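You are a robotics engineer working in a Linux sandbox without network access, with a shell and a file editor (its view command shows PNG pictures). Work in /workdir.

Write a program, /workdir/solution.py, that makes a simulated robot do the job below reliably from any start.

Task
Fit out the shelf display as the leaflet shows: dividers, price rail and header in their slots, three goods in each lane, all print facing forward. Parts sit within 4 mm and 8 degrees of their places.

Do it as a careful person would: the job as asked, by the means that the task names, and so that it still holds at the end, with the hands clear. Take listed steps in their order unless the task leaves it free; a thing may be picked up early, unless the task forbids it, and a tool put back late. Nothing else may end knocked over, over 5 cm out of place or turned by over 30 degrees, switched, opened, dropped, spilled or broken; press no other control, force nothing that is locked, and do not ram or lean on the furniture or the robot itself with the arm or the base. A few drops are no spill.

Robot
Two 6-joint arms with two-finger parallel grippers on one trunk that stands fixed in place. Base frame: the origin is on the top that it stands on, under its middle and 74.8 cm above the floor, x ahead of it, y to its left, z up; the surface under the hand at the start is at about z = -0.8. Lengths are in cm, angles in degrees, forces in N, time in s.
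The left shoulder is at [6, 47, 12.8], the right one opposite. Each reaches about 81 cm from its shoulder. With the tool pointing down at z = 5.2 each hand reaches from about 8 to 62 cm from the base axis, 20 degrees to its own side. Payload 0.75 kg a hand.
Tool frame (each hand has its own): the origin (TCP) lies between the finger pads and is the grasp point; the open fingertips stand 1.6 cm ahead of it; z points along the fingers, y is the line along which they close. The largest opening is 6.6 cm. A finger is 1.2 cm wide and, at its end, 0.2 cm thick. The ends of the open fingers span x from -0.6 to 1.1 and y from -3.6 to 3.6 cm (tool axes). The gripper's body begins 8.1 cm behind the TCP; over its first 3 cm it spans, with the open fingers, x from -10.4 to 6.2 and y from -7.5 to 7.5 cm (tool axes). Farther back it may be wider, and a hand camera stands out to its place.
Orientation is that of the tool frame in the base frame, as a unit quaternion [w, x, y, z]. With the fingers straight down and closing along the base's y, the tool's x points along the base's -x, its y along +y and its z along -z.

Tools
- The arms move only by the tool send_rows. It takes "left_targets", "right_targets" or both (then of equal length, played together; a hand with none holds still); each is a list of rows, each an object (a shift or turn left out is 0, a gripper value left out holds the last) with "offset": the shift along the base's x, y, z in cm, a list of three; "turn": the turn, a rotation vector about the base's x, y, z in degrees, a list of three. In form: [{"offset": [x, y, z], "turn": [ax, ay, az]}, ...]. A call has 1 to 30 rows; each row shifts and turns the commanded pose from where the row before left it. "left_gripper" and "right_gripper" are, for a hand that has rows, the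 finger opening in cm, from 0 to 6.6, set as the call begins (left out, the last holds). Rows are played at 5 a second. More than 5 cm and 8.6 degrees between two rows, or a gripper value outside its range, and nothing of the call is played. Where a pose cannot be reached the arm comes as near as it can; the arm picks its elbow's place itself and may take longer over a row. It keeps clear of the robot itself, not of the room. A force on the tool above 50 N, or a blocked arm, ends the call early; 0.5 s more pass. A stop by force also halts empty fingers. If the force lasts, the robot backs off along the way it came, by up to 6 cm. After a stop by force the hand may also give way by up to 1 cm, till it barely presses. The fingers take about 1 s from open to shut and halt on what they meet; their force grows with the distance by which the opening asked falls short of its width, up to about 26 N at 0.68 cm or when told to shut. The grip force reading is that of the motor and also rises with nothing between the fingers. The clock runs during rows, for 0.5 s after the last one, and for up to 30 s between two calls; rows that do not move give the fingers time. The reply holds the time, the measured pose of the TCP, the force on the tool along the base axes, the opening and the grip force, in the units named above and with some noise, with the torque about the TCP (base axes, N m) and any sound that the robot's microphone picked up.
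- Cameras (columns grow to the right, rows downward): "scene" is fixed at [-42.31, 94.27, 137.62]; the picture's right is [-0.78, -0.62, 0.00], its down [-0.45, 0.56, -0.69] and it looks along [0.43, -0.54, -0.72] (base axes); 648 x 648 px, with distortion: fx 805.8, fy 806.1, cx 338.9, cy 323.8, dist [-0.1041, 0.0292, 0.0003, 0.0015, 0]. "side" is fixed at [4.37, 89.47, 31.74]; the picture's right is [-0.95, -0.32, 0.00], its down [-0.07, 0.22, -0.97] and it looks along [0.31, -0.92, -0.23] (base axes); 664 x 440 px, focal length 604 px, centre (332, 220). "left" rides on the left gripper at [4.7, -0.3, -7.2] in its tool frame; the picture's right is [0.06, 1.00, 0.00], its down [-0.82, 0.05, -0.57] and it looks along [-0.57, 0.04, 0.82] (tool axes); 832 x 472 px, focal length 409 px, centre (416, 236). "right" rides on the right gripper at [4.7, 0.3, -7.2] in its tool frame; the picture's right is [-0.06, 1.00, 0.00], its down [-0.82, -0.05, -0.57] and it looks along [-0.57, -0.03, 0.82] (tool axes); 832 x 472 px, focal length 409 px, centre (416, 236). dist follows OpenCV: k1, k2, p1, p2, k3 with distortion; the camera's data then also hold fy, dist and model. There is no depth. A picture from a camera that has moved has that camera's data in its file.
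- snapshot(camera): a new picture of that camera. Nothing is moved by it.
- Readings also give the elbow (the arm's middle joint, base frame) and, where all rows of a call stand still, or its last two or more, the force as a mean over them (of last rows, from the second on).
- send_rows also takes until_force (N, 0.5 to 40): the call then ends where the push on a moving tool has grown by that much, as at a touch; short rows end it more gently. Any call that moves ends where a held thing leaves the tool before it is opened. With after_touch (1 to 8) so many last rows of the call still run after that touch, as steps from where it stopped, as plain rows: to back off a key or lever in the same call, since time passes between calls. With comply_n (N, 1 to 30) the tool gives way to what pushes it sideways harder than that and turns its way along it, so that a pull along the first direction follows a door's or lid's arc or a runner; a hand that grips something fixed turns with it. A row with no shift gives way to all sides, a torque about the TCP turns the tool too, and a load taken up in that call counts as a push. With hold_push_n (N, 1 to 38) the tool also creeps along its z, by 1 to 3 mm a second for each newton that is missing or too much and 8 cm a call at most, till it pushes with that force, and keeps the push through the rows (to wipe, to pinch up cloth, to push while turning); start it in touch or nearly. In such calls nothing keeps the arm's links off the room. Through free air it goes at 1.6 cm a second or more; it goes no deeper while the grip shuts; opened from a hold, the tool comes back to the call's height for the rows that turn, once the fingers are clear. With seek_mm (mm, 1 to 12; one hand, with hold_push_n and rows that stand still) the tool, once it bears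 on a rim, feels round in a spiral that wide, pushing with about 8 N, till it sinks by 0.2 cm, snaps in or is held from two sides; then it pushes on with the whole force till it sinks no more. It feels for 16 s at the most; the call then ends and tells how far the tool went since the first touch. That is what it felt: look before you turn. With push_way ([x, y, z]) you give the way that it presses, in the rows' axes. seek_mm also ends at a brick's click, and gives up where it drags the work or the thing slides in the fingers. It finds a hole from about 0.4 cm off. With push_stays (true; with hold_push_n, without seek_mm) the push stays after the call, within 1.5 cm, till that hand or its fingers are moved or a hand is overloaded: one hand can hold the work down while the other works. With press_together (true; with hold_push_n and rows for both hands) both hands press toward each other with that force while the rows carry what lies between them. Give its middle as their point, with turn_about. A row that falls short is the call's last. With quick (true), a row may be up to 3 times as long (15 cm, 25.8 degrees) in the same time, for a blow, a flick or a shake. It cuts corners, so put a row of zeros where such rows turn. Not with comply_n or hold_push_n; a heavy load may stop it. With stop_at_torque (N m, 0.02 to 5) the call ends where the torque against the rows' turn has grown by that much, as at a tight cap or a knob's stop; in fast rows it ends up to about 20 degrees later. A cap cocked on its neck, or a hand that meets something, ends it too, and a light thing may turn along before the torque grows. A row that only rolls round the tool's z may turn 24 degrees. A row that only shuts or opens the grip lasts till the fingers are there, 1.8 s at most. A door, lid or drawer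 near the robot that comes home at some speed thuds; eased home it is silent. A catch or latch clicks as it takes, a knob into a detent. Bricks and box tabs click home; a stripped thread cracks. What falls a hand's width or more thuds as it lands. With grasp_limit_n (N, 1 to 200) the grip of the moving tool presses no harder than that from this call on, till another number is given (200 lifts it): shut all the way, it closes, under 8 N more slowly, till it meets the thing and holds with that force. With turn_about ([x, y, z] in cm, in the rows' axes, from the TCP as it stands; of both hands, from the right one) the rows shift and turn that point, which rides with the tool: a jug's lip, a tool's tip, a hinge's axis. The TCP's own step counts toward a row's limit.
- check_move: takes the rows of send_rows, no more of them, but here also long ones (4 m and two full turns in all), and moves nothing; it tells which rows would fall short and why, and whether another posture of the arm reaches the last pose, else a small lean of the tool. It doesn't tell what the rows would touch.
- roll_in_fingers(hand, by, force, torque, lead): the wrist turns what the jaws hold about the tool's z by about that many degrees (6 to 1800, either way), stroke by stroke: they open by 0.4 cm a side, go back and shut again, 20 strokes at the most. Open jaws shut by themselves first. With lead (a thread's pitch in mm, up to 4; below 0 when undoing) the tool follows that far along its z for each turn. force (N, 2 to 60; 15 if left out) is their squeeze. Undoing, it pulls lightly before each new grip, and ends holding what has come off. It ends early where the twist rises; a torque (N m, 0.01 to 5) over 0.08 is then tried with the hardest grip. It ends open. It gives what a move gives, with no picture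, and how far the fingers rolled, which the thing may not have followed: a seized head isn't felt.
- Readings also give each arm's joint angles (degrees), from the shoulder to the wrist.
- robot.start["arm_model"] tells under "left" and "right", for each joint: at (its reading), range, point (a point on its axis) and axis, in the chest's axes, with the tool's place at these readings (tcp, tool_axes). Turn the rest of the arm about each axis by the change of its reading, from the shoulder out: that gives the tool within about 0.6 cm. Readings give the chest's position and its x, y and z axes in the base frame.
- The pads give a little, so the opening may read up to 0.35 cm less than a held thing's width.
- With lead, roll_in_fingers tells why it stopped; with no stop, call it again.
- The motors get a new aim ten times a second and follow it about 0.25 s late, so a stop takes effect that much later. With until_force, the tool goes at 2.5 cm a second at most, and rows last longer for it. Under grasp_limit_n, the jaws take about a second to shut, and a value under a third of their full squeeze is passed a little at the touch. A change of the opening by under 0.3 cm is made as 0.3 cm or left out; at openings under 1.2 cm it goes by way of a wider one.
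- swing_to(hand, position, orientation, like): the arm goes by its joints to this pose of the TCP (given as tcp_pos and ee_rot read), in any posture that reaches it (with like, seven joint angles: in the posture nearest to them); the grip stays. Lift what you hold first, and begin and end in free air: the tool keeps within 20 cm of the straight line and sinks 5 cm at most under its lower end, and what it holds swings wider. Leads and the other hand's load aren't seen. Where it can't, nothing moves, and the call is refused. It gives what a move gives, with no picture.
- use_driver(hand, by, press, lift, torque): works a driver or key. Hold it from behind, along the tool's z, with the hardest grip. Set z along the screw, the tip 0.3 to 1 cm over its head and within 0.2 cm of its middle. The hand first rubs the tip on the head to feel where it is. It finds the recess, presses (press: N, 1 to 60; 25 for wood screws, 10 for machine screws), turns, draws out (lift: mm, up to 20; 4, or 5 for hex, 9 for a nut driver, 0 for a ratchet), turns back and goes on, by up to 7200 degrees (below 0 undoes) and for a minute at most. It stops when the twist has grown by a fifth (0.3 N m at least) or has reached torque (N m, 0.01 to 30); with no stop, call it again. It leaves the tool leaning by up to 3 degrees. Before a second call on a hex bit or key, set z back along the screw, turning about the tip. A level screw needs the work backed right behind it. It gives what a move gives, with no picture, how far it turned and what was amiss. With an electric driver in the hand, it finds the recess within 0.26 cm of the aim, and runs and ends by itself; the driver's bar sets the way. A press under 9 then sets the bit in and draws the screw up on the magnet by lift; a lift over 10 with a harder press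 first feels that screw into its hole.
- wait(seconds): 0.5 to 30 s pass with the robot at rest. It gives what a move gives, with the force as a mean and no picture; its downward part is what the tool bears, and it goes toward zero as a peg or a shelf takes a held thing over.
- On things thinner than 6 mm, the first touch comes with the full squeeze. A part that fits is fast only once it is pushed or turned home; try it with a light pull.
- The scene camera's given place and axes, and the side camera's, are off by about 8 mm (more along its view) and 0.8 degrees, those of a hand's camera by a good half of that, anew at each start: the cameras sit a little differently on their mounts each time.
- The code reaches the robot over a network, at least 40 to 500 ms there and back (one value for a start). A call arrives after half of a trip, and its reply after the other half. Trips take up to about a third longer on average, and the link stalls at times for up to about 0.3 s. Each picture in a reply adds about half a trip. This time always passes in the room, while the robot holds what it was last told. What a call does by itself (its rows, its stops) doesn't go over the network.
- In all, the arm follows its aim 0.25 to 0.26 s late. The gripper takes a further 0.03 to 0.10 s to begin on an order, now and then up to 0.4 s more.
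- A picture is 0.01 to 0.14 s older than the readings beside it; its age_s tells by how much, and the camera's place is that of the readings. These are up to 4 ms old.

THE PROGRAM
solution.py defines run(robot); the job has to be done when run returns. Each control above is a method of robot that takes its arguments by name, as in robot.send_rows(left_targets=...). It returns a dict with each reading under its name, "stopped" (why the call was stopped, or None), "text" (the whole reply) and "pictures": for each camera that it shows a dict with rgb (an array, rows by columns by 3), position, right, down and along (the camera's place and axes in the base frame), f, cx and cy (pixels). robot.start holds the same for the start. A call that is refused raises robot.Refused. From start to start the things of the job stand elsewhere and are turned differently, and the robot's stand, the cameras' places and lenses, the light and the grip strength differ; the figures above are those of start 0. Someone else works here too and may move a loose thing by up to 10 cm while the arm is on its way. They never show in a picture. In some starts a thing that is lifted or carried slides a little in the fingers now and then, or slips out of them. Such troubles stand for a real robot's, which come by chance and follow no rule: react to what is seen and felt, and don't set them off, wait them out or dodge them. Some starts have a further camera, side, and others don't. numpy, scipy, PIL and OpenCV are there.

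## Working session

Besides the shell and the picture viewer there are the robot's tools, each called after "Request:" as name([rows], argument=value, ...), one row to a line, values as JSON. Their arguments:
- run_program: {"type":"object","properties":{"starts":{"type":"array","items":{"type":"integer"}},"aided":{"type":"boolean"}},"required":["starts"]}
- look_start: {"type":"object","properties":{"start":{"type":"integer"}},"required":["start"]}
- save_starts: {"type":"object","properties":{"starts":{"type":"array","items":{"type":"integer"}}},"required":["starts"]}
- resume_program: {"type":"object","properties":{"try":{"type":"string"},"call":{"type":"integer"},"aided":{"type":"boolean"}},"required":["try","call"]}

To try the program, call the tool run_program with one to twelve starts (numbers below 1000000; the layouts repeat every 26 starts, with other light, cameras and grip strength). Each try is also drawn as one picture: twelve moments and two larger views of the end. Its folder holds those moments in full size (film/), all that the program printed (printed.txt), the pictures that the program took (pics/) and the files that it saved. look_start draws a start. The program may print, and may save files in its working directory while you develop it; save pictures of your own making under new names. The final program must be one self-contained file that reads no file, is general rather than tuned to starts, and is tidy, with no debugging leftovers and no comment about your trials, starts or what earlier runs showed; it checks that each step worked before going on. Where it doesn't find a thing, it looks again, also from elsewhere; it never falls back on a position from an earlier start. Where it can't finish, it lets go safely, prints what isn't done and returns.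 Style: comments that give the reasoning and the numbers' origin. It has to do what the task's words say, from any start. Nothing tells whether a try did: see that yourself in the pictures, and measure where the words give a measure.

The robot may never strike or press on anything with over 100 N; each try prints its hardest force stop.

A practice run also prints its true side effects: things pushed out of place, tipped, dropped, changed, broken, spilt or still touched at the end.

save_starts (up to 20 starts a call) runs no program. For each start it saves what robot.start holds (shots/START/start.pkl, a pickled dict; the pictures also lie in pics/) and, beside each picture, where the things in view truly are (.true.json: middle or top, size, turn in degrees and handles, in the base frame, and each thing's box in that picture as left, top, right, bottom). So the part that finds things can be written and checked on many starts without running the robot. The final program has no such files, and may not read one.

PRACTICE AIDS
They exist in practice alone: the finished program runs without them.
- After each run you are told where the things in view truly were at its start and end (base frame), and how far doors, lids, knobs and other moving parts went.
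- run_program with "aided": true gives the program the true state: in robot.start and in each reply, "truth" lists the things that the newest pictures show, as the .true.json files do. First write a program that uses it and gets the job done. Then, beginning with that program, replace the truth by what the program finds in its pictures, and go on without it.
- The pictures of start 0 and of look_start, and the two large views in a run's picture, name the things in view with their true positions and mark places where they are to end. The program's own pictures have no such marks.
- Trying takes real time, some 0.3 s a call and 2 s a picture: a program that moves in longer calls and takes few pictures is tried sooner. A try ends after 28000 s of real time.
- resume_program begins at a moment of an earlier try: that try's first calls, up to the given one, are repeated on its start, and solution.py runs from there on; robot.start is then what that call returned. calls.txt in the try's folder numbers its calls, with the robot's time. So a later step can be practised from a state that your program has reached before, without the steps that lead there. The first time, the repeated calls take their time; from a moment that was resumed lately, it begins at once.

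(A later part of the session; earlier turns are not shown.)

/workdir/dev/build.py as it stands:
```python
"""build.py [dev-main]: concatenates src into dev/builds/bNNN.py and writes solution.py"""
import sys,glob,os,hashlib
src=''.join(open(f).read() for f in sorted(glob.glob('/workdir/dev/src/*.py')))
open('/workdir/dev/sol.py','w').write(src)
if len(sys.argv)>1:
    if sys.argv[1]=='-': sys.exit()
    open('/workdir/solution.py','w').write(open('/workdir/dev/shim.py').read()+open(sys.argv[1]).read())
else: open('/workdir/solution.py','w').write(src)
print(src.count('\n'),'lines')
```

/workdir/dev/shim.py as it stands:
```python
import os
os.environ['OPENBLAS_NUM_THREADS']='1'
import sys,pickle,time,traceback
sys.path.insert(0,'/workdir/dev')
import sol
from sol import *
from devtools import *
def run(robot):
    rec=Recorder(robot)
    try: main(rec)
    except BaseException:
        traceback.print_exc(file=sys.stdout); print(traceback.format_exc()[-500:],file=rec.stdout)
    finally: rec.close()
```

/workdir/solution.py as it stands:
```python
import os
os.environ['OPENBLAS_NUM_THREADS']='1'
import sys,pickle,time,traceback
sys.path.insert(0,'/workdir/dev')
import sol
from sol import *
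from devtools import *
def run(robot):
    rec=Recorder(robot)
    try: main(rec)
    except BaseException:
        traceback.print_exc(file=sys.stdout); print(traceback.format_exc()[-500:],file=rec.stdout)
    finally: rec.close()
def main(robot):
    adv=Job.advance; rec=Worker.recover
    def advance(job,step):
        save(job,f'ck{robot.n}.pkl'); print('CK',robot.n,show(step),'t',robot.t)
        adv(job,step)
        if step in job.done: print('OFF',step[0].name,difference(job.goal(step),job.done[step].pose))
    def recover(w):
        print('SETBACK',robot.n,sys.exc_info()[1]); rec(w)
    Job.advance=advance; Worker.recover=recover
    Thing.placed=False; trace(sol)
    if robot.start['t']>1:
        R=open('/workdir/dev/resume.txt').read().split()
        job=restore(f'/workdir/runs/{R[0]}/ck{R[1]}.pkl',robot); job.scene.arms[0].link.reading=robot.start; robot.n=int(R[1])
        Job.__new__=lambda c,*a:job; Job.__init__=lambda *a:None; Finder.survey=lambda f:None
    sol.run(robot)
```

```bash
cd /workdir/dev; cat src/f_things.py
```

```text
# ---------------------------------------------------------------------------
# The parts: their shapes, and how their poses are read from pictures. A part's
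# frame lies in the middle of its foot, z up, the print facing -x. Sizes are for
# scale 1 and were measured in pictures unrolled onto the parts' faces.
# ---------------------------------------------------------------------------

SAMPLES = 1200  # points on a skin, so some 4 mm apart on a good


def oval(half_x, half_y, z, label, power=2.0):
    """A level, rounded ring that has corners where a label ends, `label` degrees to either side of the front."""
    angles = np.radians(np.interp(np.arange(36), [0, 24, 36], [label - 180, 180 - label, 180 + label]))
    rays = np.c_[np.cos(angles), np.sin(angles)]
    return np.c_[rays / norm(rays / [half_x, half_y], power, axis=1, keepdims=True), np.full(36, z)]


class Shape:
    """A skin stretched over rings of corners, as samples of its faces and of its edges.

    `cover` tells, for a point of the skin, what share of it around there has the tint.
    """

    def __init__(self, tint, rings, cover):
        self.tint = tint
        count, corners = len(rings[0]), np.vstack(rings)
        faces = [[k * count + n % count for k, n in ((low, a), (low, a + 1), (low + 1, a + 1), (low + 1, a))]
                 for low in range(len(rings) - 1) for a in range(count)]
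        faces += [list(range(count))[::-1], list(range(len(corners) - count, len(corners)))]
        beside = {}
        for face in faces:
            middle = (corners[face].min(0) + corners[face].max(0)) / 2
            normal = unit(np.cross(corners[face], corners[np.roll(face, -1)]).sum(0))
            beside.update({side: (middle, normal) for side in zip(face, np.roll(face, -1))})
        # Each edge is listed once for either face: point, tangent, then normal and cover of its own and the other face.
        rows = []
        for a, b in beside:
            samples = int(norm((corners[b] - corners[a]) * [1, 1, 2]) / 0.45) + 1
            for row in along_edge(corners[b], corners[a], samples, 0.5 / samples):
                rows.append(np.concatenate([row, *([*normal, cover(*(0.98 * row[:3] + 0.02 * middle))]
                                                   for middle, normal in (beside[a, b], beside[b, a]))]))
        self.edges = np.array(rows)
        self.rim = self.edges[::len(rows) // 30, :3]
        # Of a white part only the lit top stands out.
        triangles = np.array([(middle, corners[a], corners[b]) for (a, b), (middle, normal) in beside.items()
                              if tint != WHITE or normal[Z] > 0.9])
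        areas = np.cross(triangles[:, 1] - triangles[:, 0], triangles[:, 2] - triangles[:, 0])
        random, total = np.random.default_rng(0), np.cumsum(norm(areas, axis=1))
        picks = random.permutation(np.searchsorted(total, np.linspace(0, total[-1], SAMPLES // 2)))
        points = np.einsum("nk,nkd->nd", random.dirichlet([1, 1, 1], len(picks)), triangles[picks])
        # Each sample has a twin opposite, so that front and back are told apart by the very same spots.
        self.points, self.normals = (np.hstack([half, half * [-1, -1, 1]]).reshape(-1, 3)
                                     for half in (points, unit(areas[picks])))
        self.cover = np.array([cover(*point) for point in self.points])

    def pierce(self, middles, radius):
        """Add the rims of small dark holes in the top."""
        rims = (shift(*middles.T)[:, None] @ turn(Z, np.arange(0, 360, 45)) @ shift(radius)).reshape(-1, 4, 4)
        self.edges = np.vstack([self.edges, *([*origin(rim), *rim[:3, Y], 0, 0, 1, 0, 0, 0, -1, 0] for rim in rims)])

    def outline(self, eye):
        """The edges that show from `eye`: points, tangents, and whether their inner side has the tint."""
        points, tangents, own, other = np.split(self.edges, [3, 6, 10], 1)
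        sight = unit(eye - points)
        facing, beyond = (own[:, :3] * sight).sum(1), (other[:, :3] * sight).sum(1)
        pale_foot = (other[:, Z] < -0.9) & (own[:, Z] < 0.9) & (own[:, 3] < 0.4)  # it merges with the table
        shows = (facing > 0) & (beyond <= 0) & ~pale_foot
        # Besides the silhouette there are the rim of an end and the border of a label.
        shows |= (facing > 0.15) & (beyond > 0.15) & (np.abs(own[:, Z]) > 0.9) & (np.abs(other[:, Z]) < 0.1)
        shows |= (facing > 0.25) & (beyond > 0.25) & (own[:, 3] > 0.9) & (other[:, 3] < 0.3)
        return points[shows], tangents[shows], own[shows, 3] > 0.4


CAN_LABEL, BOTTLE_LABEL = 62.7, 55.4  # degrees to either side of the front


def box_cover(x, y, z):
    if x < -2.299:  # the front: a white wave under large white letters
        return 0.0 if z < 2.75 else 0.15 if 3.9 < z < 7.4 and abs(y) < 1.8 else 0.85
    return 0.0 if x > 2.299 and 0.65 < z < 3.65 and abs(y) < 2.15 else 1.0  # the back has a bar code


def can_cover(x, y, z):
    if 2.1 < z < 10.1 and np.degrees(np.arctan2(abs(y), -x)) < CAN_LABEL:
        return 0.5 if z < 4.3 else 0.15
    return float(0.27 < z < 11.7)  # both ends are bare metal


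def bottle_cover(x, y, z):
    return 0.1 if 3.2 < z < 7.65 and np.degrees(np.arctan2(abs(y), -x)) < BOTTLE_LABEL else float(z < 11.45)


def header_cover(x, y, z):
    return 0.35 if x < -0.149 and 13.7 < z < 16.3 and abs(y) < 8.8 else 1.0  # a line of white letters


def grasps(along, heights, spins, width, cost):
    """Grasps as rows of the pads' y and z, the hand's spin and tilt, the width between the pads and a cost.

    The hand tilts about the line along which the pads close, so they stay flat on the part.
    """
    y, z, spin, tilt = grid(along, heights, spins, np.arange(-90, 91, 10))
    return np.c_[y, z, spin, tilt, np.full(len(y), width), cost + (y / 6)**2]


class Kind:
    """What is the same for all parts of one sort."""

    def __init__(self, name, count, shape, blocks, grasp_rows):
        self.name, self.count, self.shape = name, count, shape
        self.blocks = np.array(blocks, float)  # each: z range, half sizes in x and y, rounding
        self.bottom, self.height = self.blocks[0, 0], self.blocks[-1, 1]
        self.grasps = np.vstack(grasp_rows)


def panel(name, count, tint, length, height, tab_place, tab_length, grasp_rows, cover=lambda x, y, z: 1.0):
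    """A sheet 3 mm thick with two tabs 2 cm wide, `tab_place` to either side of its middle."""
    inner, outer, tip = tab_place - 1, tab_place + 1, 0.1 - tab_length
    half = [(inner, 0), (inner, tip), (outer, tip), (outer, 0), (length / 2, 0), (length / 2, height)]
    rim = half + [(-y, z) for y, z in half[::-1]]
    shape = Shape(tint, [[(x, y, z) for y, z in rim] for x in (-0.15, 0.15)], cover)
    return Kind(name, count, shape, [(-tab_length, height, 0.15, length / 2, 0)], grasp_rows)


# Spins of the hand: the pads on a part's front and back, on its sides, or any way round it.
FACES, SIDES, AROUND = (90, -90), (0, 180), np.arange(0, 360, 15)
# Panels are pinched just under their top edge. Goods are best taken above their middle, so that they hang upright.
DIVIDER = panel("divider", 4, WHITE, 15.4, 5.0, 5.0, 1.1, [grasps(np.linspace(-6, 6, 7), [3.4], FACES, 0.3, 0)])
RAIL = panel("price rail", 1, YELLOW, 20.4, 2.8, LANE, 1.1, [grasps(np.linspace(-8.8, 8.8, 9), [1.7], FACES, 0.3, 0)])
# The header's long tabs would cant in their slots if it were lifted from beyond them.
HEADER = panel("header", 1, RED, 20.4, 17.0, LANE, 3.0, [grasps(np.linspace(-6, 6, 7), [15.2], FACES, 0.3, 0)],
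               header_cover)
BOX_CORNERS = ((2.3, -2.6), (2.3, 2.6), (-2.3, 2.6), (-2.3, -2.6))
BOX = Kind("box", 3, Shape(BLUE, [[(x, y, z) for x, y in BOX_CORNERS] for z in (0, 10)], box_cover),
           [(0, 10, 2.3, 2.6, 0)],
           [grasps([0], [7.3], SIDES, 5.2, 0), grasps([0], [7.3], FACES, 4.6, 0),
            grasps([0], [5, 8.5], SIDES, 5.2, 0.7), grasps([0], [5, 8.5], FACES, 4.6, 0.7)])
CAN_PROFILE = ((2.4, 0.03), (2.38, 0.27), (2.34, 4.3), (2.34, 10.1), (2.4, 11.7), (2.4, 11.97))
CAN = Kind("can", 3, Shape(ORANGE, [oval(radius, radius, z, CAN_LABEL) for radius, z in CAN_PROFILE], can_cover),
           [(0, 12, 2.4, 2.4, 2.4)], [grasps([0], [9.7], AROUND, 4.8, 0), grasps([0], [6, 10.6], AROUND, 4.8, 0.7)])
CAN.shape.pierce(origin(turn(Z, np.arange(30, 360, 60)) @ shift(0.9, 0, 11.97)), 0.15)  # they show how it is turned
BOTTLE = Kind("bottle", 3, Shape(GREEN, [oval(2.23, 2.43, z, BOTTLE_LABEL, 3) for z in (0.2, 3.2, 7.65, 8.7)]
                                 + [oval(1.33, 1.33, z, BOTTLE_LABEL) for z in (11.45, 13.35)], bottle_cover),
              [(0, 9.2, 2.25, 2.45, 1.5), (9.2, 10.8, 1.9, 2.0, 1.6), (10.8, 14.2, 1.33, 1.33, 1.33)],
              [grasps([0], [7.4], SIDES, 4.9, 0), grasps([0], [7.4], FACES, 4.5, 0),
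               grasps([0], [12.5], AROUND, 2.65, 3),  # by the cap, where there is no room beside it
               grasps([0], [5], SIDES, 4.9, 0.7), grasps([0], [5], FACES, 4.5, 0.7)])
PANELS, GOODS = (DIVIDER, RAIL, HEADER), (BOX, CAN, BOTTLE)


def likely_steps(sizes, frame=shift()):
    """How far a pose may be off, as six rows of a shift and a turn, in the axes of a frame on the part."""
    axes = frame[:3, :3].T
    return np.diag(sizes) @ np.block([[axes, 0 * axes], [np.radians(np.cross(origin(frame), axes)), axes]])


# What a part rests on leaves it few ways to be off, and that steadies each fit.
STANDING = likely_steps([1.5, 1.5, 0.15, 0.05, 0.05, 15])
FALLEN = likely_steps([0.8, 0.8, 0.8, 7, 7, 15], shift(z=6))
SLOTTED = likely_steps([1, 1, 0.2, 0.2, 1, 5])
MEASURED = likely_steps([0.3, 0.3, 0.05, 0.05, 0.1, 1])


def squared(hold, grasp):
    """The hold, mended so that the part lies flat on the pads and midway between them, as it did in `grasp`."""
    tipped = np.degrees(np.cross(hold[:3, :3] @ grasp[:3, Y], [0, 1, 0]))
    hold = shift(*PAD) @ motion(np.r_[0, 0, 0, tipped]) @ shift(*-PAD) @ hold
    return shift(y=-origin(hold)[Y]) @ hold


# How well a part's edges and colours fit the pictures, how much worse its colours would fit
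# if it faced another way, and the verdict.
Sighting = namedtuple("Sighting", "edges colour lead found")


class Thing:
    def __init__(self, kind, pose, scale):
        self.kind, self.pose, self.scale = kind, pose, scale
        self.home = pose  # where it was last taken from
        self.sure = False  # whether it has been seen so well that its front is certain
        self.placed = False  # whether it has been seen right in its place, where the next row will hide its print
        self.tumbled = False  # whether it has fallen, so that it may be the other way up than it seems
        self.suspect = False  # whether it may have moved since it was last measured

    @property
    def fallen(self):
        return self.kind in GOODS and lean(self.pose) > 5

    @property
    def least_agreement(self):
        # A part's edges agree by 0.45 and more, those of other things in its place by 0.3 at most.
        # With its lit top turned away, a good lacks its clearest edges.
        return 0.33 if lean(self.pose) < 60 else 0.24

    @property
    def middle(self):
        """From the thing's foot to its middle."""
        return shift(z=self.kind.shape.points[:, Z].mean() * self.scale)

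    @property
    def flips(self):
        """The thing as it is, and end for end."""
        return self.middle @ turn(X, [0, 180]) @ inverse(self.middle)

    def solids(self, pose=None):
        pose = self.pose if pose is None else pose
        return [Solid.spanning(pose, (-a, a), (-b, b), (low, high), rounding)
                for low, high, a, b, rounding in self.kind.blocks * self.scale]

    def balls(self, pose):
        return np.vstack([solid.balls() for solid in self.solids(pose)])

    def grasps(self, standing=True):
        """The ways to take the thing: the tool's pose in its frame, the width between the pads and a cost.

        With `standing`, these are only the ways by which a good can be stood on its foot.
        """
        y, z, spin, tilt, width, cost = self.kind.grasps.T
        poses = shift(0, y * self.scale, z * self.scale) @ turn(Z, spin) @ turn(Y, 180 - tilt) @ shift(*-PAD)
        centres, radii = hand_balls(poses, width)
        usable = ((centres[..., Z] - radii).min(-1) > 0.5) | (self.kind in PANELS or not standing)
        # The hand's body has to pass the thing's far end. The balls around it stand out by half a cm.
        room = room_among(self.solids(shift()), centres[:, radii > 0], radii[radii > 0])
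        usable &= room > (0 if self.kind in PANELS else -0.5)
        if not self.fallen:
            return list(zip(poses[usable], width[usable] * self.scale, cost[usable]))
        # A lying good may have to be taken above its middle, where the fingertips can't get down beside it.
        # The farther from its centre of weight it is taken, the likelier it swings down.
        body, lying = self.kind.blocks[0, 1], 60 < lean(self.pose) < 120
        foot_up = shift(z=body * self.scale) @ turn(X, 180)
        ends = [(shift(), z, usable), (foot_up, body - z, usable & (z < body) & (not standing))]
        return [(shift(*up * self.pose[Z, :3]) @ end @ poses[k], width[k] * self.scale,
                 2 * up + ((height[k] - 5.5) / 2)**2)
                for up in (0, 0.5, 1.3 if self.kind is BOX else 0.7)[:3 if lying else 1]
                for end, height, chosen in ends for k in np.flatnonzero(chosen)]

    def points(self, count=40, pose=None):
        return place(self.pose if pose is None else pose, self.kind.shape.points[:count] * self.scale)

    def outline(self, pose):
        """A few dozen points along the thing's edges."""
        return place(pose, self.kind.shape.rim * self.scale)

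    def matcher(self, views, screens, slack=0.0):
        """A function that tells for poses, from -1 to 1, how well the colours in the views bear them out.

        Without `slack` the poses are to be near the present one. With it they may be anywhere,
        and count as right if they are within about that many cm.
        """
        shape = self.kind.shape
        cover = shape.cover.clip(0.1, 0.9)
        # Log odds against a background that has the tint in one pixel of ten.
        plain, tinted = np.log([(1 - cover) / 0.9, cover / 0.1]) / np.log(9)
        evidence = []
        for view in views:
            # What is hidden is judged once, on a coarse net of rays.
            rows, columns = np.mgrid[6:view.lens.size[1]:12, 6:view.lens.size[0]:12]
            rays = view.lens.rays(np.c_[columns.ravel(), rows.ravel()])
            ends = place(view.pose, rays * (100 if slack else norm(self.points().mean(0) - origin(view.pose))))
            like = cv2.dilate(view.tinted(shape.tint), np.ones([2 * int(slack * view.lens.focal[0] / 70) + 1] * 2))
            clear = cv2.resize(np.float32(view.sees(ends, screens).reshape(rows.shape)), like.shape[::-1])
            evidence.append((view, like, clear * view.area[::2, ::2]))

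        def match(poses, count):
            points = self.points(count, poses)
            normals = shape.normals[:count] @ np.swapaxes(poses[..., :3, :3], -1, -2)
            total, weight = 0, np.full(points.shape[:-1], 1e-6)
            for view, like, clear in evidence:
                pixels = np.clip(view.project(points) + 0.5, 0, view.lens.size - 1).astype(int)
                column, row = np.moveaxis(pixels // 2, -1, 0)
                # Seen at a glancing angle, a face mirrors the room and loses its colour.
                facing = (unit(origin(view.pose) - points) * normals).sum(-1)
                shown = clear[row, column] * np.maximum(facing - 0.15, 0)**2
                total, weight = total + shown * like[row, column], weight + shown
            known, odds = np.minimum(8 * weight, 1), plain[:count] + (tinted - plain)[:count] * total / weight
            return (known * odds).sum(-1) / (known.sum(-1) + 0.1 * count)

        return match

    def nestle(self, views, screens, solids):
        """Move the thing from a very rough pose to where its colours fit best without its piercing the solids."""
        match, centre = self.matcher(views, screens), self.pose @ self.middle

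        def posed(steps):
            return centre @ motion(steps * [1.5, 1.5, 1.5, 20, 20, 60]) @ inverse(self.middle)

        def merit(poses):
            return match(poses, 200) + 0.2 * np.minimum(room_among(solids, self.outline(poses), 0) + 0.3, 0)

        self.pose = posed(climb(lambda steps: merit(posed(steps)), np.zeros(6), 1))

    def edge_merits(self, view, spread, screens, reach):
        """How much the view looks like the thing's border at each half pixel across its edges, `reach` cm each way,
        and by how many half pixels each row of `spread` moves the edges."""
        camera, tint = inverse(self.pose) @ view.pose, self.kind.shape.tint
        points, tangents, tinted = self.kind.shape.outline(origin(camera) / self.scale)
        seen = view.sees(place(self.pose, points * self.scale), screens)
        points, tangents, tinted = points[seen] * self.scale, tangents[seen], tinted[seen, None]
        if len(points) < 8:
            return None
        reach *= view.lens.focal[0] / norm(points - origin(camera), axis=1).mean()
        pitch = max(0.5, reach / 35)
        count = round(reach / pitch) + 6
        profiles, pixels, normals = view.cross_sections(camera, points, tangents, pitch * np.arange(-count, count + 1))
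        light = profiles.min(-1) + 1
        like = np.where(tinted & (tint != WHITE), likeness(profiles, tint),
                        likeness(profiles, WHITE) * light / ndimage.maximum_filter1d(light, 41))
        # A border is a change of colour, well above the grain, with the thing's colour on its inner side only.
        merit = norm(slope(profiles), axis=-1) * np.roll(like, 3, 1) * (1 - 0.8 * np.roll(like, -3, 1))
        peaks = merit / (merit + 8) * (merit == ndimage.maximum_filter1d(merit, 3))
        # Each is widened to what the camera's own pose may be off by.
        merit = np.max([np.roll(peaks, k, 1) * np.exp(-(k / 6)**2) for k in range(-10, 11)], 0)
        merit[:, :6] = merit[:, -6:] = 0
        moved = view.lens.project(motion(-1e-3 * spread) @ camera, points)
        return merit, 1e3 / pitch * ((moved - pixels) * normals).sum(-1)

    def fit(self, views, spread, screens):
        """Move the thing's edges onto those in the views. Gives how well they agree, from 0 to 1."""
        prior, step, agreement = self.pose, np.zeros(6), 0.0
        for reach, width in ((2.2, 1), (1.5, 0.7), (0.4, 0.1)):  # from coarse to fine
            found = [each for view in views if (each := self.edge_merits(view, spread, screens, reach))]

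            def merits(steps):
                for merit, slopes in found:
                    count, length = merit.shape
                    columns = np.clip((steps - step) @ slopes + length / 2, 0, length - 1)
                    yield merit[np.arange(count), columns.astype(int)]

            if found:
                # Neighbouring points err alike, so a view counts for little more with many of them than with few.
                best = climb(lambda steps: sum(80 * each.sum(-1) / (each.shape[-1] + 40) for each in merits(steps))
                             - (steps**2).sum(-1) / 2, step, width)
                agreement, step = np.concatenate(list(merits(best))).mean(), best
                self.pose = prior @ motion(step @ spread)
        return agreement

    def locate(self, views, spread, screens, starts=shift([0])):
        """Find the pose from a rough one, setting out from each of the `starts`, which are relative to it."""
        views = sorted(views, key=lambda view: -view.sees(self.points(), screens).mean()
                       / apart(view.pose, self.pose))[:6]
        screens = [solid for solid in screens
                   if any(solid.grown(2).hides(origin(view.pose), self.points()).any() for view in views)]
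        match = self.matcher(views, screens)
        rough, trials = self.pose, []
        for self.pose in rough @ starts:
            trials.append((self.fit(views, spread, screens), match(self.pose, SAMPLES), self.pose))
        edges, colour, self.pose = max(trials, key=lambda trial: trial[0] + 2 * trial[1]
                                       - 0.04 * apart(trial[2] @ self.middle, rough @ self.middle))
        lead = colour - match(self.pose @ turn(Z, np.arange(60, 301, 30)), SAMPLES).max()
        # Glare and shade take much of the colour, so it needs only to make up what the edges lack.
        found = edges > self.least_agreement and edges + colour > (0.25 if self.placed else 0.46)
        return Sighting(edges, colour, lead, found)


def climb(score, start, width):
    """The six numbers near `start` that score highest, by differential evolution."""
    random = np.random.default_rng(0)
    trials = np.vstack([start, start + width * random.normal(size=(300, 6)) * random.uniform(0, 1.3, (300, 1))])
    for _ in range(16):
        best = trials[np.argsort(-score(trials))[:16]]
        first, second, third = random.choice(best, (3, 120))
        leaps = width * random.normal(size=first.shape) * (random.uniform(size=first.shape) < 0.1)
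        trials = np.vstack([best, first + 0.5 * (second - third) + leaps])
    return best[0]
```

```bash
cd /workdir/dev; cat src/i_find.py src/j_plan.py
```

```text
# ---------------------------------------------------------------------------
# Finding the display, the leaflet and the parts.
# ---------------------------------------------------------------------------

CLEAR_LEAD = 0.04  # about half of what print in plain view adds to the colours' fit
# A good may face any way. A panel's long edges fit anywhere along it, and print can pass for its ends.
SPINS, SLIDES = turn(Z, np.arange(0, 360, 30)), shift(y=np.linspace(-3, 3, 7))


def warmth_step(views, screens, points, inward):
    """How much warmer in hue the pictures are just inside rows of points than just outside."""
    total, count = 0, 3
    for view in views:
        inner, outer = (view.colours(view.project(points + side * inward)) + 1 for side in (1, -1))
        step = inner @ [1, 0, -1] / inner.sum(-1) - outer @ [1, 0, -1] / outer.sum(-1)
        seen = view.sees(points, screens)
        total, count = total + (seen * np.clip(step, -0.04, 0.04)).sum(-1), count + seen.sum(-1)
    return total / count


def sight_leaflet(views, bench, screens):
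    """The leaflet as a block, or None. It is a leaning card of cream paper on a bluish table."""
    x, spin = grid(np.arange(10, 22, 0.25), np.arange(-8, 8.1))
    feet = bench @ shift(x) @ turn(Z, spin) @ turn(Y, LEAFLET_LEAN)
    steps = warmth_step(views, screens, place(feet, np.outer(np.arange(-12, 13), [0, 1, 0])), 0.3 * bench[:3, X])
    foot, y = feet[steps.argmax()], np.arange(11, 34, 0.2)
    right, left = (warmth_step(views, screens, place(foot @ shift(y=side * y), np.outer(np.arange(1, 20), [0, 0, 1])),
                               -0.3 * side * foot[:3, Y]) for side in (-1, 1))
    # Its drawing has borders too, but only the sheet's own lie as far apart as those of A3, give or take a tenth.
    first, last = np.divmod(np.argmax((right[:, None] + left) * (np.abs(y[:, None] + y - 42) < 4.6)), len(y))
    if min(steps.max(), right[first], left[last]) < 0.018:  # half the step of a border in plain view
        return None
    return Solid.spanning(foot, (-0.2, 16), (-y[first] - 0.2, y[last] + 0.2), (0, 0.72 * (y[first] + y[last])))


class Finder:
    def __init__(self, scene, mover):
        self.scene, self.mover, self.random = scene, mover, np.random.default_rng(2)

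    def calibrate(self):
        """Look at the base from six sides with each hand. Gives the views."""
        scene, calibration = self.scene, Calibration(self.scene.arms)
        for wanted, arm in itertools.product((2, 6), scene.arms):
            for _ in range(10):
                if len(calibration.slots[arm]) < wanted:
                    slots = place(scene.display, SLOTS[:, :3] * scene.scale)
                    for view in self.mover.look(arm, slots, (24, 45), elevation=(48, 88),
                                                earlier=calibration.views[arm], haste=wanted < 3):
                        calibration.add(view)
            if len(calibration.slots[arm]) < wanted - 1:
                raise Setback(f"the {arm.side} camera does not find the display's base")
            self.mover.park(arm)
            scene.display, scene.scale = calibration.solve()
            if all(calibration.slots.values()):  # one arm alone leaves the display some centimetres off
                scene.furnish()
        return list(itertools.chain(*calibration.views.values()))

    def survey(self):
        """Calibrate, and find all parts and the leaflet, which the arms must not brush."""
        scene, (left, right) = self.scene, self.scene.arms
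        scene.things.clear()
        views = self.calibrate()
        views = self.search((HEADER, RAIL, DIVIDER), RACK_ZONE, views, 3)
        for thing in scene.things:
            length = thing.kind.blocks[0, 3] * thing.scale - 0.6
            scene.fittings.append(Solid.spanning(thing.pose, (-2.2, 2.2), (-length, length), (-4, -0.15)))  # its rack
        views = self.search((BOX, BOTTLE, CAN), GOODS_ZONE, views, 2)
        for arm, y in 2 * [(right, -18), (right, -18), (left, 12), (left, -18)]:
            corner = place(scene.bench, np.stack(grid([14, 20], [y - 12, y - 4, y + 4, y + 14], [0, 10]), -1))
            views += self.mover.look(arm, corner, (28, 45), azimuth=(120, 260), earlier=views[-3:])
            if leaflet := sight_leaflet(views, scene.bench, scene.screens()):
                scene.fittings.append(leaflet)
                scene.unexplored = []
                return
        raise Setback("the leaflet is not found")

    def missing(self, kind):
        return kind.count - sum(thing.kind is kind for thing in self.scene.things)

    def idle_arms(self, point):
        """The arms that hold nothing, the nearer one to the point first."""
        return sorted((arm for arm in self.scene.arms if arm.load is None), key=lambda arm: norm(arm.shoulder - point))

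    def look(self, points, distance, **wishes):
        for arm in self.idle_arms(points.mean(0)):
            if views := self.mover.look(arm, points, distance, **wishes):
                return views
        return []

    def search(self, kinds, zone, views, times):
        """Look over the zone, each spot so many times and then more often, till no part of these kinds is missing."""
        scene, views = self.scene, list(views)
        spots = place(scene.bench, np.stack(grid(*(np.arange(low + 2, high, 4) for low, high in zone), [5]), -1))
        spots = spots[room_among(scene.screens() + scene.unexplored[-1:], spots[:, None], 0) > 0]
        near = norm(spots[:, None] - spots, axis=-1) < 14
        tried = np.zeros(len(spots))
        for wanted in range(times, times + 4):
            for _ in range(10):
                need = np.maximum(wanted - tried - sum(view.sees(spots, scene.screens()) * 1 for view in views), 0)
                if (near @ need).max() < 6:
                    break
                patch = near[(near @ need).argmax()]
                tried += 0.3 * patch  # so that spots which nothing can see are given up
                views += self.look(spots[patch & (need > 0)], (26, 42), elevation=(45, 75), earlier=views[-3:])
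            for kind in kinds:
                self.discover(kind, zone, views)
            if not any(map(self.missing, kinds)):
                return views
        raise Setback(f"a {next(filter(self.missing, kinds)).name} is not found")

    def likely_poses(self, kind, zone):
        scene = self.scene
        if kind in PANELS:  # the racks hold the panels as high, and about the same way round, as the display does
            steps = (1.5, 0.4) if kind is DIVIDER else (0.4, 1.5)
            x, y, spin = grid(*(np.arange(*span, step) for span, step in zip(zone, steps)), np.arange(-6, 7, 3))
            return (scene.display @ shift(x, y, BACK_BAR_HEIGHT * scene.scale * (kind is HEADER))
                    @ turn(Z, spin + 90 * (kind is DIVIDER)))
        if not scene.lost:
            return scene.bench @ shift(*grid(*(np.arange(*span, 1.5) for span in zone)))
        # A good that has fallen mostly stands or lies on the table, but it may lean, or rest on other things.
        count = 40000
        x, y, way, spin, slant = (self.random.uniform(*span, count) for span in (*zone, (0, 360), (0, 360), (0, 180)))
        z = 2.4 + 3 * np.abs(np.cos(np.radians(slant))) + 10 * self.random.uniform(size=count)**3
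        return (scene.bench @ shift(x, y, z) @ turn(Z, way) @ turn(X, slant) @ turn(Z, spin)
                @ shift(z=-kind.height * scene.scale / 2))

    def discover(self, kind, zone, views):
        """Add to the scene the missing parts of this kind that the views show in the zone."""
        scene = self.scene
        if not self.missing(kind):
            return
        poses, dropped = self.likely_poses(kind, zone), kind in GOODS and bool(scene.lost)
        views = [view for view in views if view.sees(origin(poses[::7])).any()]
        alike = [solid.grown(0.6) for thing in scene.things if thing.kind is kind for solid in thing.solids()]
        match = Thing(kind, poses[0], scene.scale).matcher(views, alike if dropped else scene.screens(), 0.4)
        scores, middles = match(poses, 40), place(poses, [[0, 0, kind.height / 2]])
        for _ in range(self.missing(kind) + 3):
            taken = scene.parts()
            scores[room_among(taken, middles, 0) < 2] = 0
            if not self.missing(kind) or scores.max() < 0.2:
                break
            thing = Thing(kind, poses[scores.argmax()], scene.scale)
            scores[room_among(thing.solids(), middles, 0) < 1] = 0
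            if (self.make_out(thing, views) if dropped else
                    self.locate(thing, views).found and room_among(taken, thing.points(), 0) > 0.1):
                scene.things.append(thing)

    def make_out(self, good, views):
        """Find how a good lies of which only the rough place is known; tells whether it is there."""
        trials, solids, good.tumbled = [], self.scene.obstacles(), True
        for good.pose in good.pose @ good.flips:
            good.nestle(views, self.scene.screens(), solids)
            sighting = self.locate(good, views)
            if sighting.found and room_among(solids, good.outline(good.pose), 0) > -0.8:
                trials.append((sighting.edges + sighting.colour, good.pose))
        if trials:
            good.pose = max(trials, key=lambda trial: trial[0])[1]
        return bool(trials)

    def locate(self, thing, views):
        screens, here = self.scene.screens(thing), shift([0])
        if thing.kind in PANELS:
            return thing.locate(views, SLOTTED, screens, here if thing.sure else SLIDES)
        if thing.fallen:
            flips = thing.flips[:2 if thing.kind is BOX else 1, None]  # only its print tells a box's ends apart
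            thing.locate(views, FALLEN, screens, here if thing.sure else np.concatenate(flips @ SPINS))
            sighting = thing.locate(views, FALLEN / 2, screens, shift(z=np.linspace(-1.5, 1.5, 7)))
            if thing.fallen:
                return sighting
        thing.pose = shift(*origin(thing.pose)) @ turn(Z, heading(thing.pose))
        return thing.locate(views, STANDING, screens, here if thing.sure else SPINS)

    def inspect(self, thing):
        """Measure a standing part afresh, from two sides or more until its front is certain."""
        views, known, sighting = [], thing.pose, None
        for attempt in range(5):
            front = heading(thing.pose) + 180
            azimuth = (front - 60, front + 60) if thing.kind in GOODS and attempt % 2 == 0 else (0, 360)
            fresh = self.look(np.vstack([thing.points(20), thing.outline(thing.pose)]), (18, 34), elevation=(35, 65),
                              azimuth=azimuth, earlier=views, subject=thing)
            views += fresh
            if not fresh or len(views) < 2:
                continue
            thing.pose = known
            sighting = self.locate(thing, views)
            doubtful = not thing.placed and (not sighting.found or sighting.lead < -CLEAR_LEAD / 2)
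            if thing.sure and (doubtful or apart(thing.pose, known) > 0.8):
                thing.pose, thing.sure, thing.placed = known, False, False
                sighting = self.locate(thing, views)
            thing.sure |= sighting.found and (thing.kind in PANELS or sighting.lead > CLEAR_LEAD)
            if thing.sure and sighting.found or sighting.colour < -0.1:
                break
        if sighting is None:
            raise Setback(f"no camera gets a view of a {thing.kind.name}")
        if not sighting.found:
            thing.pose = known
            self.scene.lose(thing)
            raise Setback(f"a {thing.kind.name} is not where it was")
        thing.suspect = False
        self.glance_around(thing, views)
        if thing.kind is CAN and thing.tumbled:
            self.check_ends(thing)

    def check_ends(self, can):
        """A can looks much the same end for end, so look straight at one end: only the lid has dark holes."""
        for end in sorted(can.pose @ can.flips, key=lean):
            spots = place(end, np.stack(grid(*[np.linspace(-1.1, 1.1, 30)] * 2, [CAN.height]), -1) * can.scale)
            rise, way = 90 - lean(end), np.degrees(np.arctan2(end[Y, Z], end[X, Z]))
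            leeway = 25 + 2 * max(rise, 0)
            views = self.look(spots[::31], (16, 30), elevation=(max(rise - 40, 15), min(rise + 48, 88)),
                              azimuth=(way - leeway, way + leeway), subject=can) if rise > -20 else []
            if views and views[0].sees(spots, self.scene.screens(can)).mean() > 0.9:
                light, can.tumbled = views[0].colours(views[0].project(spots)).mean(-1), False
                if np.percentile(light, 2) > 0.8 * np.median(light):  # holes would be about half as bright as the lid
                    end = end @ can.flips[1]
                if apart(end, can.pose) > 1:
                    can.pose, can.sure = end, False
                    self.inspect(can)
                return

    def glance_around(self, subject, views, slack=0.3):
        """Note which other goods in these views are no longer within `slack` of where they were measured."""
        scene = self.scene
        for thing in scene.things:
            screens = scene.screens(thing)
            if (thing.kind in GOODS and thing is not subject and not scene.holder(thing)
                    and sum(view.sees(thing.points(), screens).mean() > 0.25 for view in views) > 1):
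                again = copy.copy(thing)
                found = again.locate(views, MEASURED, screens).found
                thing.suspect |= not found or apart(again.pose, thing.pose) > slack

    def review(self):
        """Look over all goods once more, from several sides."""
        points, views = np.vstack([thing.points(10) for thing in self.scene.things if thing.kind in GOODS]), []
        for _ in range(4):
            views += self.look(points, (24, 40), elevation=(40, 75), earlier=views)
        self.glance_around(None, views, 0.15)

    def catch_up(self):
        """Measure the parts that may have moved, and search for those that are lost, first near where they were."""
        scene = self.scene
        for thing in [thing for thing in scene.things if thing.suspect]:
            with suppress(Setback):
                self.inspect(thing)
        while scene.lost:
            kind, (x, y, _) = scene.lost[0].kind, origin(inverse(scene.bench) @ scene.lost[0].pose)
            with suppress(Setback):
                self.search([kind], ((x - 15, x + 15), (y - 15, y + 15)), [], 3)
            if self.missing(kind):
                self.search([kind], TABLE if kind in GOODS else RACK_ZONE, [], 2)
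            scene.lost = [thing for thing in scene.lost if thing.kind is not kind]


# ---------------------------------------------------------------------------
# Choosing grips. Where no one grip serves both for taking a part and for putting
# it in place, goods are set down and taken anew, and panels change hands in the air.
# ---------------------------------------------------------------------------

RISES = np.array([0, 4.5, 8, 12, 17.0])  # out of a slot, over a divider, and at last over all goods
BACK_OFF = 5.5  # takes the fingertips well clear of a panel
# Costs only rank the choices: a hand tilted by 50 degrees costs 1, and so do 3 mm of room or a metre's way.
RELAY_COST = 3.0  # as much as a hand tilted by 60 degrees at both ends

Grip = namedtuple("Grip", "arm grasp width cost")  # `grasp` is the tool's pose in the part's frame
Plan = namedtuple("Plan", "cost first station second", defaults=(np.inf, None, None, None))


def cheapest_first(costs):
    return np.argsort(costs)[:np.isfinite(costs).sum()]


def posture_costs(arm, tools, required, solids, gaps, strict=True):
    """What each column of tool poses costs the arm; infinite unless the first `required` poses can be had."""
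    joints = arm.joints_for(tools, passes=1)
    reach = joint_room(joints)
    usable = np.flatnonzero((reach[:required] > 3 * strict).all(0))
    room = np.full(tools.shape[1], -1.0)
    if len(usable):
        room[usable] = arm.room(joints[:2, usable], solids, gaps[usable]).min(0) + 0.25 * (not strict)
    # Tilted with its camera on top, the hand still sees what it takes, so that way is the cheaper.
    tilt = (180 - lean(tools[0])) / np.where(tools[0, :, Z, X] > 0, 50, 28)
    costs = tilt**2 + 0.3 / np.maximum(room, 0.05) + 4 / np.maximum(reach[0], 1) + 0.6 * (reach < 2).sum(0)
    return np.where(room > 0.05, costs, np.inf)


class Planner:
    def __init__(self, scene):
        self.scene, self.random = scene, np.random.default_rng(1)
        self.failures = []  # arms and tool poses that have led to a setback

    def costs(self, thing, grips, poses, in_air=False, strict=True):
        """What it costs to take or leave the thing with each grip, at one pose or at one for each."""
        scene, costs = self.scene, np.full(len(grips), np.inf)
        arms, grasps, widths, _ = map(np.array, zip(*grips))
        tools = poses @ grasps
        askew = np.abs(tools[:, Z, Y]) * (not in_air)  # beside a thing that rests, the pads had best be level
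        for arm in scene.arms:
            own = (arms == arm) & (askew < 0.6)
            if own.any() and in_air:
                solids = [solid.grown(MARGIN) for solid in scene.obstacles(thing) + scene.goods_layer]
                way = tools[own] @ shift(z=-np.array([[0], [BACK_OFF]]))
                costs[own] = posture_costs(arm, way, 2, solids, widths[own] + 4)
            elif own.any():
                way, required = shift(z=RISES[:, None]) @ tools[own], 2 if thing.kind is HEADER else 3
                costs[own] = posture_costs(arm, way, required, scene.obstacles(thing), widths[own] + 0.8, strict)
        for arm, tool in self.failures:
            costs += 1.5 * (arms == arm) * np.exp(-(stride(tools, tool) / 12)**2)
        return costs + 5 * askew

    def carrying(self, grips, starts, ends):
        """What it costs to carry the thing between these poses with each grip."""
        arms, grasps, _, _ = map(np.array, zip(*grips))
        costs = np.zeros(len(grips))
        for arm in set(arms):
            own = arms == arm
            costs[own] = travel(*(arm.joints_for((poses @ grasps)[own], passes=0) for poses in (starts, ends))) / 100
        return np.nan_to_num(costs**2, nan=np.inf)

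    def grips(self, thing, pose, standing=True):
        """All grips on the thing, and what they cost with it at this pose."""
        every = [Grip(arm, *each) for each in thing.grasps(standing) for arm in self.scene.arms]
        return every, self.costs(thing, every, pose) + [grip.cost for grip in every]

    def first_grips(self, thing, standing=True):
        if holder := self.scene.holder(thing):
            return [holder.grip_used._replace(grasp=inverse(holder.hold))], np.zeros(1)
        return self.grips(thing, thing.pose, standing)

    def plan(self, thing, goal):
        """The best way to get the thing to `goal`, from where it rests or as it is held."""
        if thing.kind in GOODS and room_among(self.scene.parts(thing), thing.points(200, goal), 0) < -0.5:
            return Plan()
        plan = self.cheapest(thing, goal)
        return plan if np.isfinite(plan.cost) or not thing.fallen else self.lay_over(thing, goal)

    def lay_over(self, good, goal):
        """A way to lay a fallen good down in the open, so that it can be stood up from there."""
        firsts, taking = self.first_grips(good, standing=False)
        if not np.isfinite(taking).any():
            return Plan()
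        spots, costs = self.stations(good, 2000)
        chosen = self.random.choice(cheapest_first(taking), len(spots))
        firsts = [firsts[k] for k in chosen]
        # It comes to lie with the pads level, on one or the other of the two sides that they leave free.
        spins = np.array([np.degrees(np.arctan2(*grip.grasp[:2, Y])) for grip in firsts])
        depths = good.kind.blocks[0, 2:4] @ [np.cos(np.radians(spins))**2, np.sin(np.radians(spins))**2]
        stations = (spots @ shift(z=depths * good.scale) @ turn(Y, self.random.choice([-90, 90], len(spots)))
                    @ turn(Z, spins) @ inverse(good.middle))
        costs += (RELAY_COST + taking[chosen] + self.costs(good, firsts, stations)
                  + self.carrying(firsts, good.pose, stations))
        costs[room_among(self.scene.screens(good), good.outline(stations), 0) < MARGIN] = np.inf
        best, laid = Plan(), copy.copy(good)
        for k in cheapest_first(costs)[:8]:
            laid.pose = stations[k]
            onward = self.cheapest(laid, goal)
            if costs[k] + onward.cost < best.cost:
                best = Plan(costs[k] + onward.cost, firsts[k], stations[k], onward.first)
        return best

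    def cheapest(self, thing, goal):
        """The cheapest way with one grip, or with one change of grips."""
        # A panel goes into its slots best from an upright hand at its middle.
        care = 3 if thing.kind in PANELS else 1
        firsts, taking = self.first_grips(thing)
        every, leaving = self.grips(thing, goal)
        leaving *= care
        if self.scene.holder(thing):
            direct = care * (firsts[0].cost + self.costs(thing, firsts, goal, strict=False))
        else:
            direct = taking + leaving
        # A good that lies is first stood up in the open, as it may swivel in the fingers on the way.
        direct += np.inf if thing.fallen and lean(thing.pose) > 30 else self.carrying(firsts, thing.pose, goal)
        best = Plan(direct.min(), firsts[direct.argmin()])
        if best.cost > taking.min() + leaving.min() + RELAY_COST:
            best = min(best, self.relay(thing, goal, firsts, taking, every, leaving), key=lambda plan: plan.cost)
        return best

    def relay(self, thing, goal, firsts, taking, seconds, leaving):
        """The cheapest of many random ways to change from one of the first grips to one of the second."""
        in_air, count = thing.kind in PANELS, 2500
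        rows, columns = cheapest_first(taking)[:80], cheapest_first(leaving)[:80]
        firsts, seconds = [firsts[k] for k in rows], [seconds[k] for k in columns]
        pairs = taking[rows, None] + leaving[columns]
        if in_air:
            arms, grasps, _, _ = map(np.array, zip(*seconds))
            balls = hand_balls(grasps, 3.0)
            for row, first in zip(pairs, firsts):
                row[(arms == first.arm) | (room_among(hand_solids(first.grasp, 3.0), *balls) < 0.8)] = np.inf
        if not np.isfinite(pairs).any():
            return Plan()
        odds = np.exp((pairs.min() - pairs.ravel()) / 1.5)
        row, column = np.divmod(self.random.choice(pairs.size, count, p=odds / odds.sum()), len(seconds))
        stations, costs = self.stations(thing, count)
        costs += RELAY_COST + pairs[row, column]
        for grips, chosen, end in ((firsts, row, thing.pose), (seconds, column, goal)):
            if (alive := np.isfinite(costs)).any():
                some = [grips[k] for k in chosen[alive]]
                costs[alive] += (0.5 * self.costs(thing, some, stations[alive], in_air)
                                 + self.carrying(some, stations[alive], end))
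        for k in cheapest_first(costs):
            plan = Plan(costs[k], firsts[row[k]], stations[k], seconds[column[k]])
            if not in_air or arms_apart(plan):
                return plan
        return Plan()

    def blocker(self, thing, goal, spares):
        """The good that has to get out of the thing's way first, or None. `spares` are also moved for mere ease."""
        scene, things, cost = self.scene, self.scene.things, self.plan(thing, goal).cost
        if cost < 3 * RELAY_COST:
            return None
        goods = [good for good in (spares if np.isfinite(cost) else things) if good.kind in GOODS and good is not thing]
        try:
            for good in sorted(goods, key=lambda good: min(apart(good.pose, thing.pose), apart(good.pose, goal)))[:6]:
                scene.things = [other for other in scene.things if other is not good]
                if self.plan(thing, goal).cost + 1.5 * RELAY_COST < cost:
                    return good
            return None
        finally:
            scene.things = things

    def siding(self, good, *places):
        """A free spot for the good, out of the way of work at these places."""
        spots, costs = self.stations(good, 300)
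        costs += sum(np.maximum(20 - apart(spots, each), 0) for each in places)
        return min(spots[np.argsort(costs)[:40:5]], key=lambda spot: self.plan(good, spot).cost)

    def stations(self, thing, count):
        """Random poses for changing grips, and their costs: free spots of the table, or the air over it."""
        scene, uniform = self.scene, self.random.uniform
        if thing.kind in PANELS:
            poses = (scene.bench @ shift(uniform(-18, 4, count), uniform(-22, 26, count), uniform(18, 30, count))
                     @ turn(Z, uniform(0, 360, count)) @ turn(X, uniform(-35, 35, count)))
            balls = thing.balls(np.eye(4))
            room = room_among(scene.obstacles(thing) + scene.goods_layer, place(poses, balls[:, :3]), balls[:, 3])
            return poses, np.where(room > MARGIN + 0.5, (lean(poses) / 40)**2, np.inf)
        spots = scene.bench @ shift(uniform(-30, 12, 4 * count), uniform(-40, 30, 4 * count))
        # A good's corners reach 3.5 cm from its axis, and the fingers 1.5 cm more.
        room = room_among(scene.screens(thing), place(spots, [[0, 0, 1], [0, 0, 8], [0, 0, 15]]), 5)
        best = np.argsort(-room)[:count]
        poses = spots[best] @ turn(Z, uniform(0, 360, count))
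        return poses, np.where(room[best] > 0, apart(poses, scene.bench) / 30 - room[best] / FAR + 1, np.inf)


def arms_apart(plan):
    """Whether the arms keep clear of each other while a panel changes hands."""
    giver, taker = plan.first.arm, plan.second.arm
    joints = [grip.arm.joints_for(plan.station @ grip.grasp @ shift(z=-np.array([0, BACK_OFF]))) for grip in plan[1::2]]
    return all(taker.room(joints[1], giver.solids(posture, 3.0), 3.0).min() > 0.7 for posture in joints[0])
```

```bash
cd /workdir/dev; python3 build.py; cp -r src src_v038; cd ..; python3 -m pyflakes solution.py 2>&1 | head; python3 -c "import solution; print(solution.run)"; grep -n "open(\|truth\|pickle\|imwrite\|print(" solution.py; md5sum solution.py
```

```text
2363 lines
python3.13: No module named pyflakes
<function run at 0x7fa8460e8d60>
2359:        print("The display is fitted out.")
2362:        print(f"Stopped, as {trouble}. Not in place:", ", ".join(f"{count} x {name}" for name, count in left.items()))
59bd7e894fa084ed63f47b2537d8378d  solution.py
```

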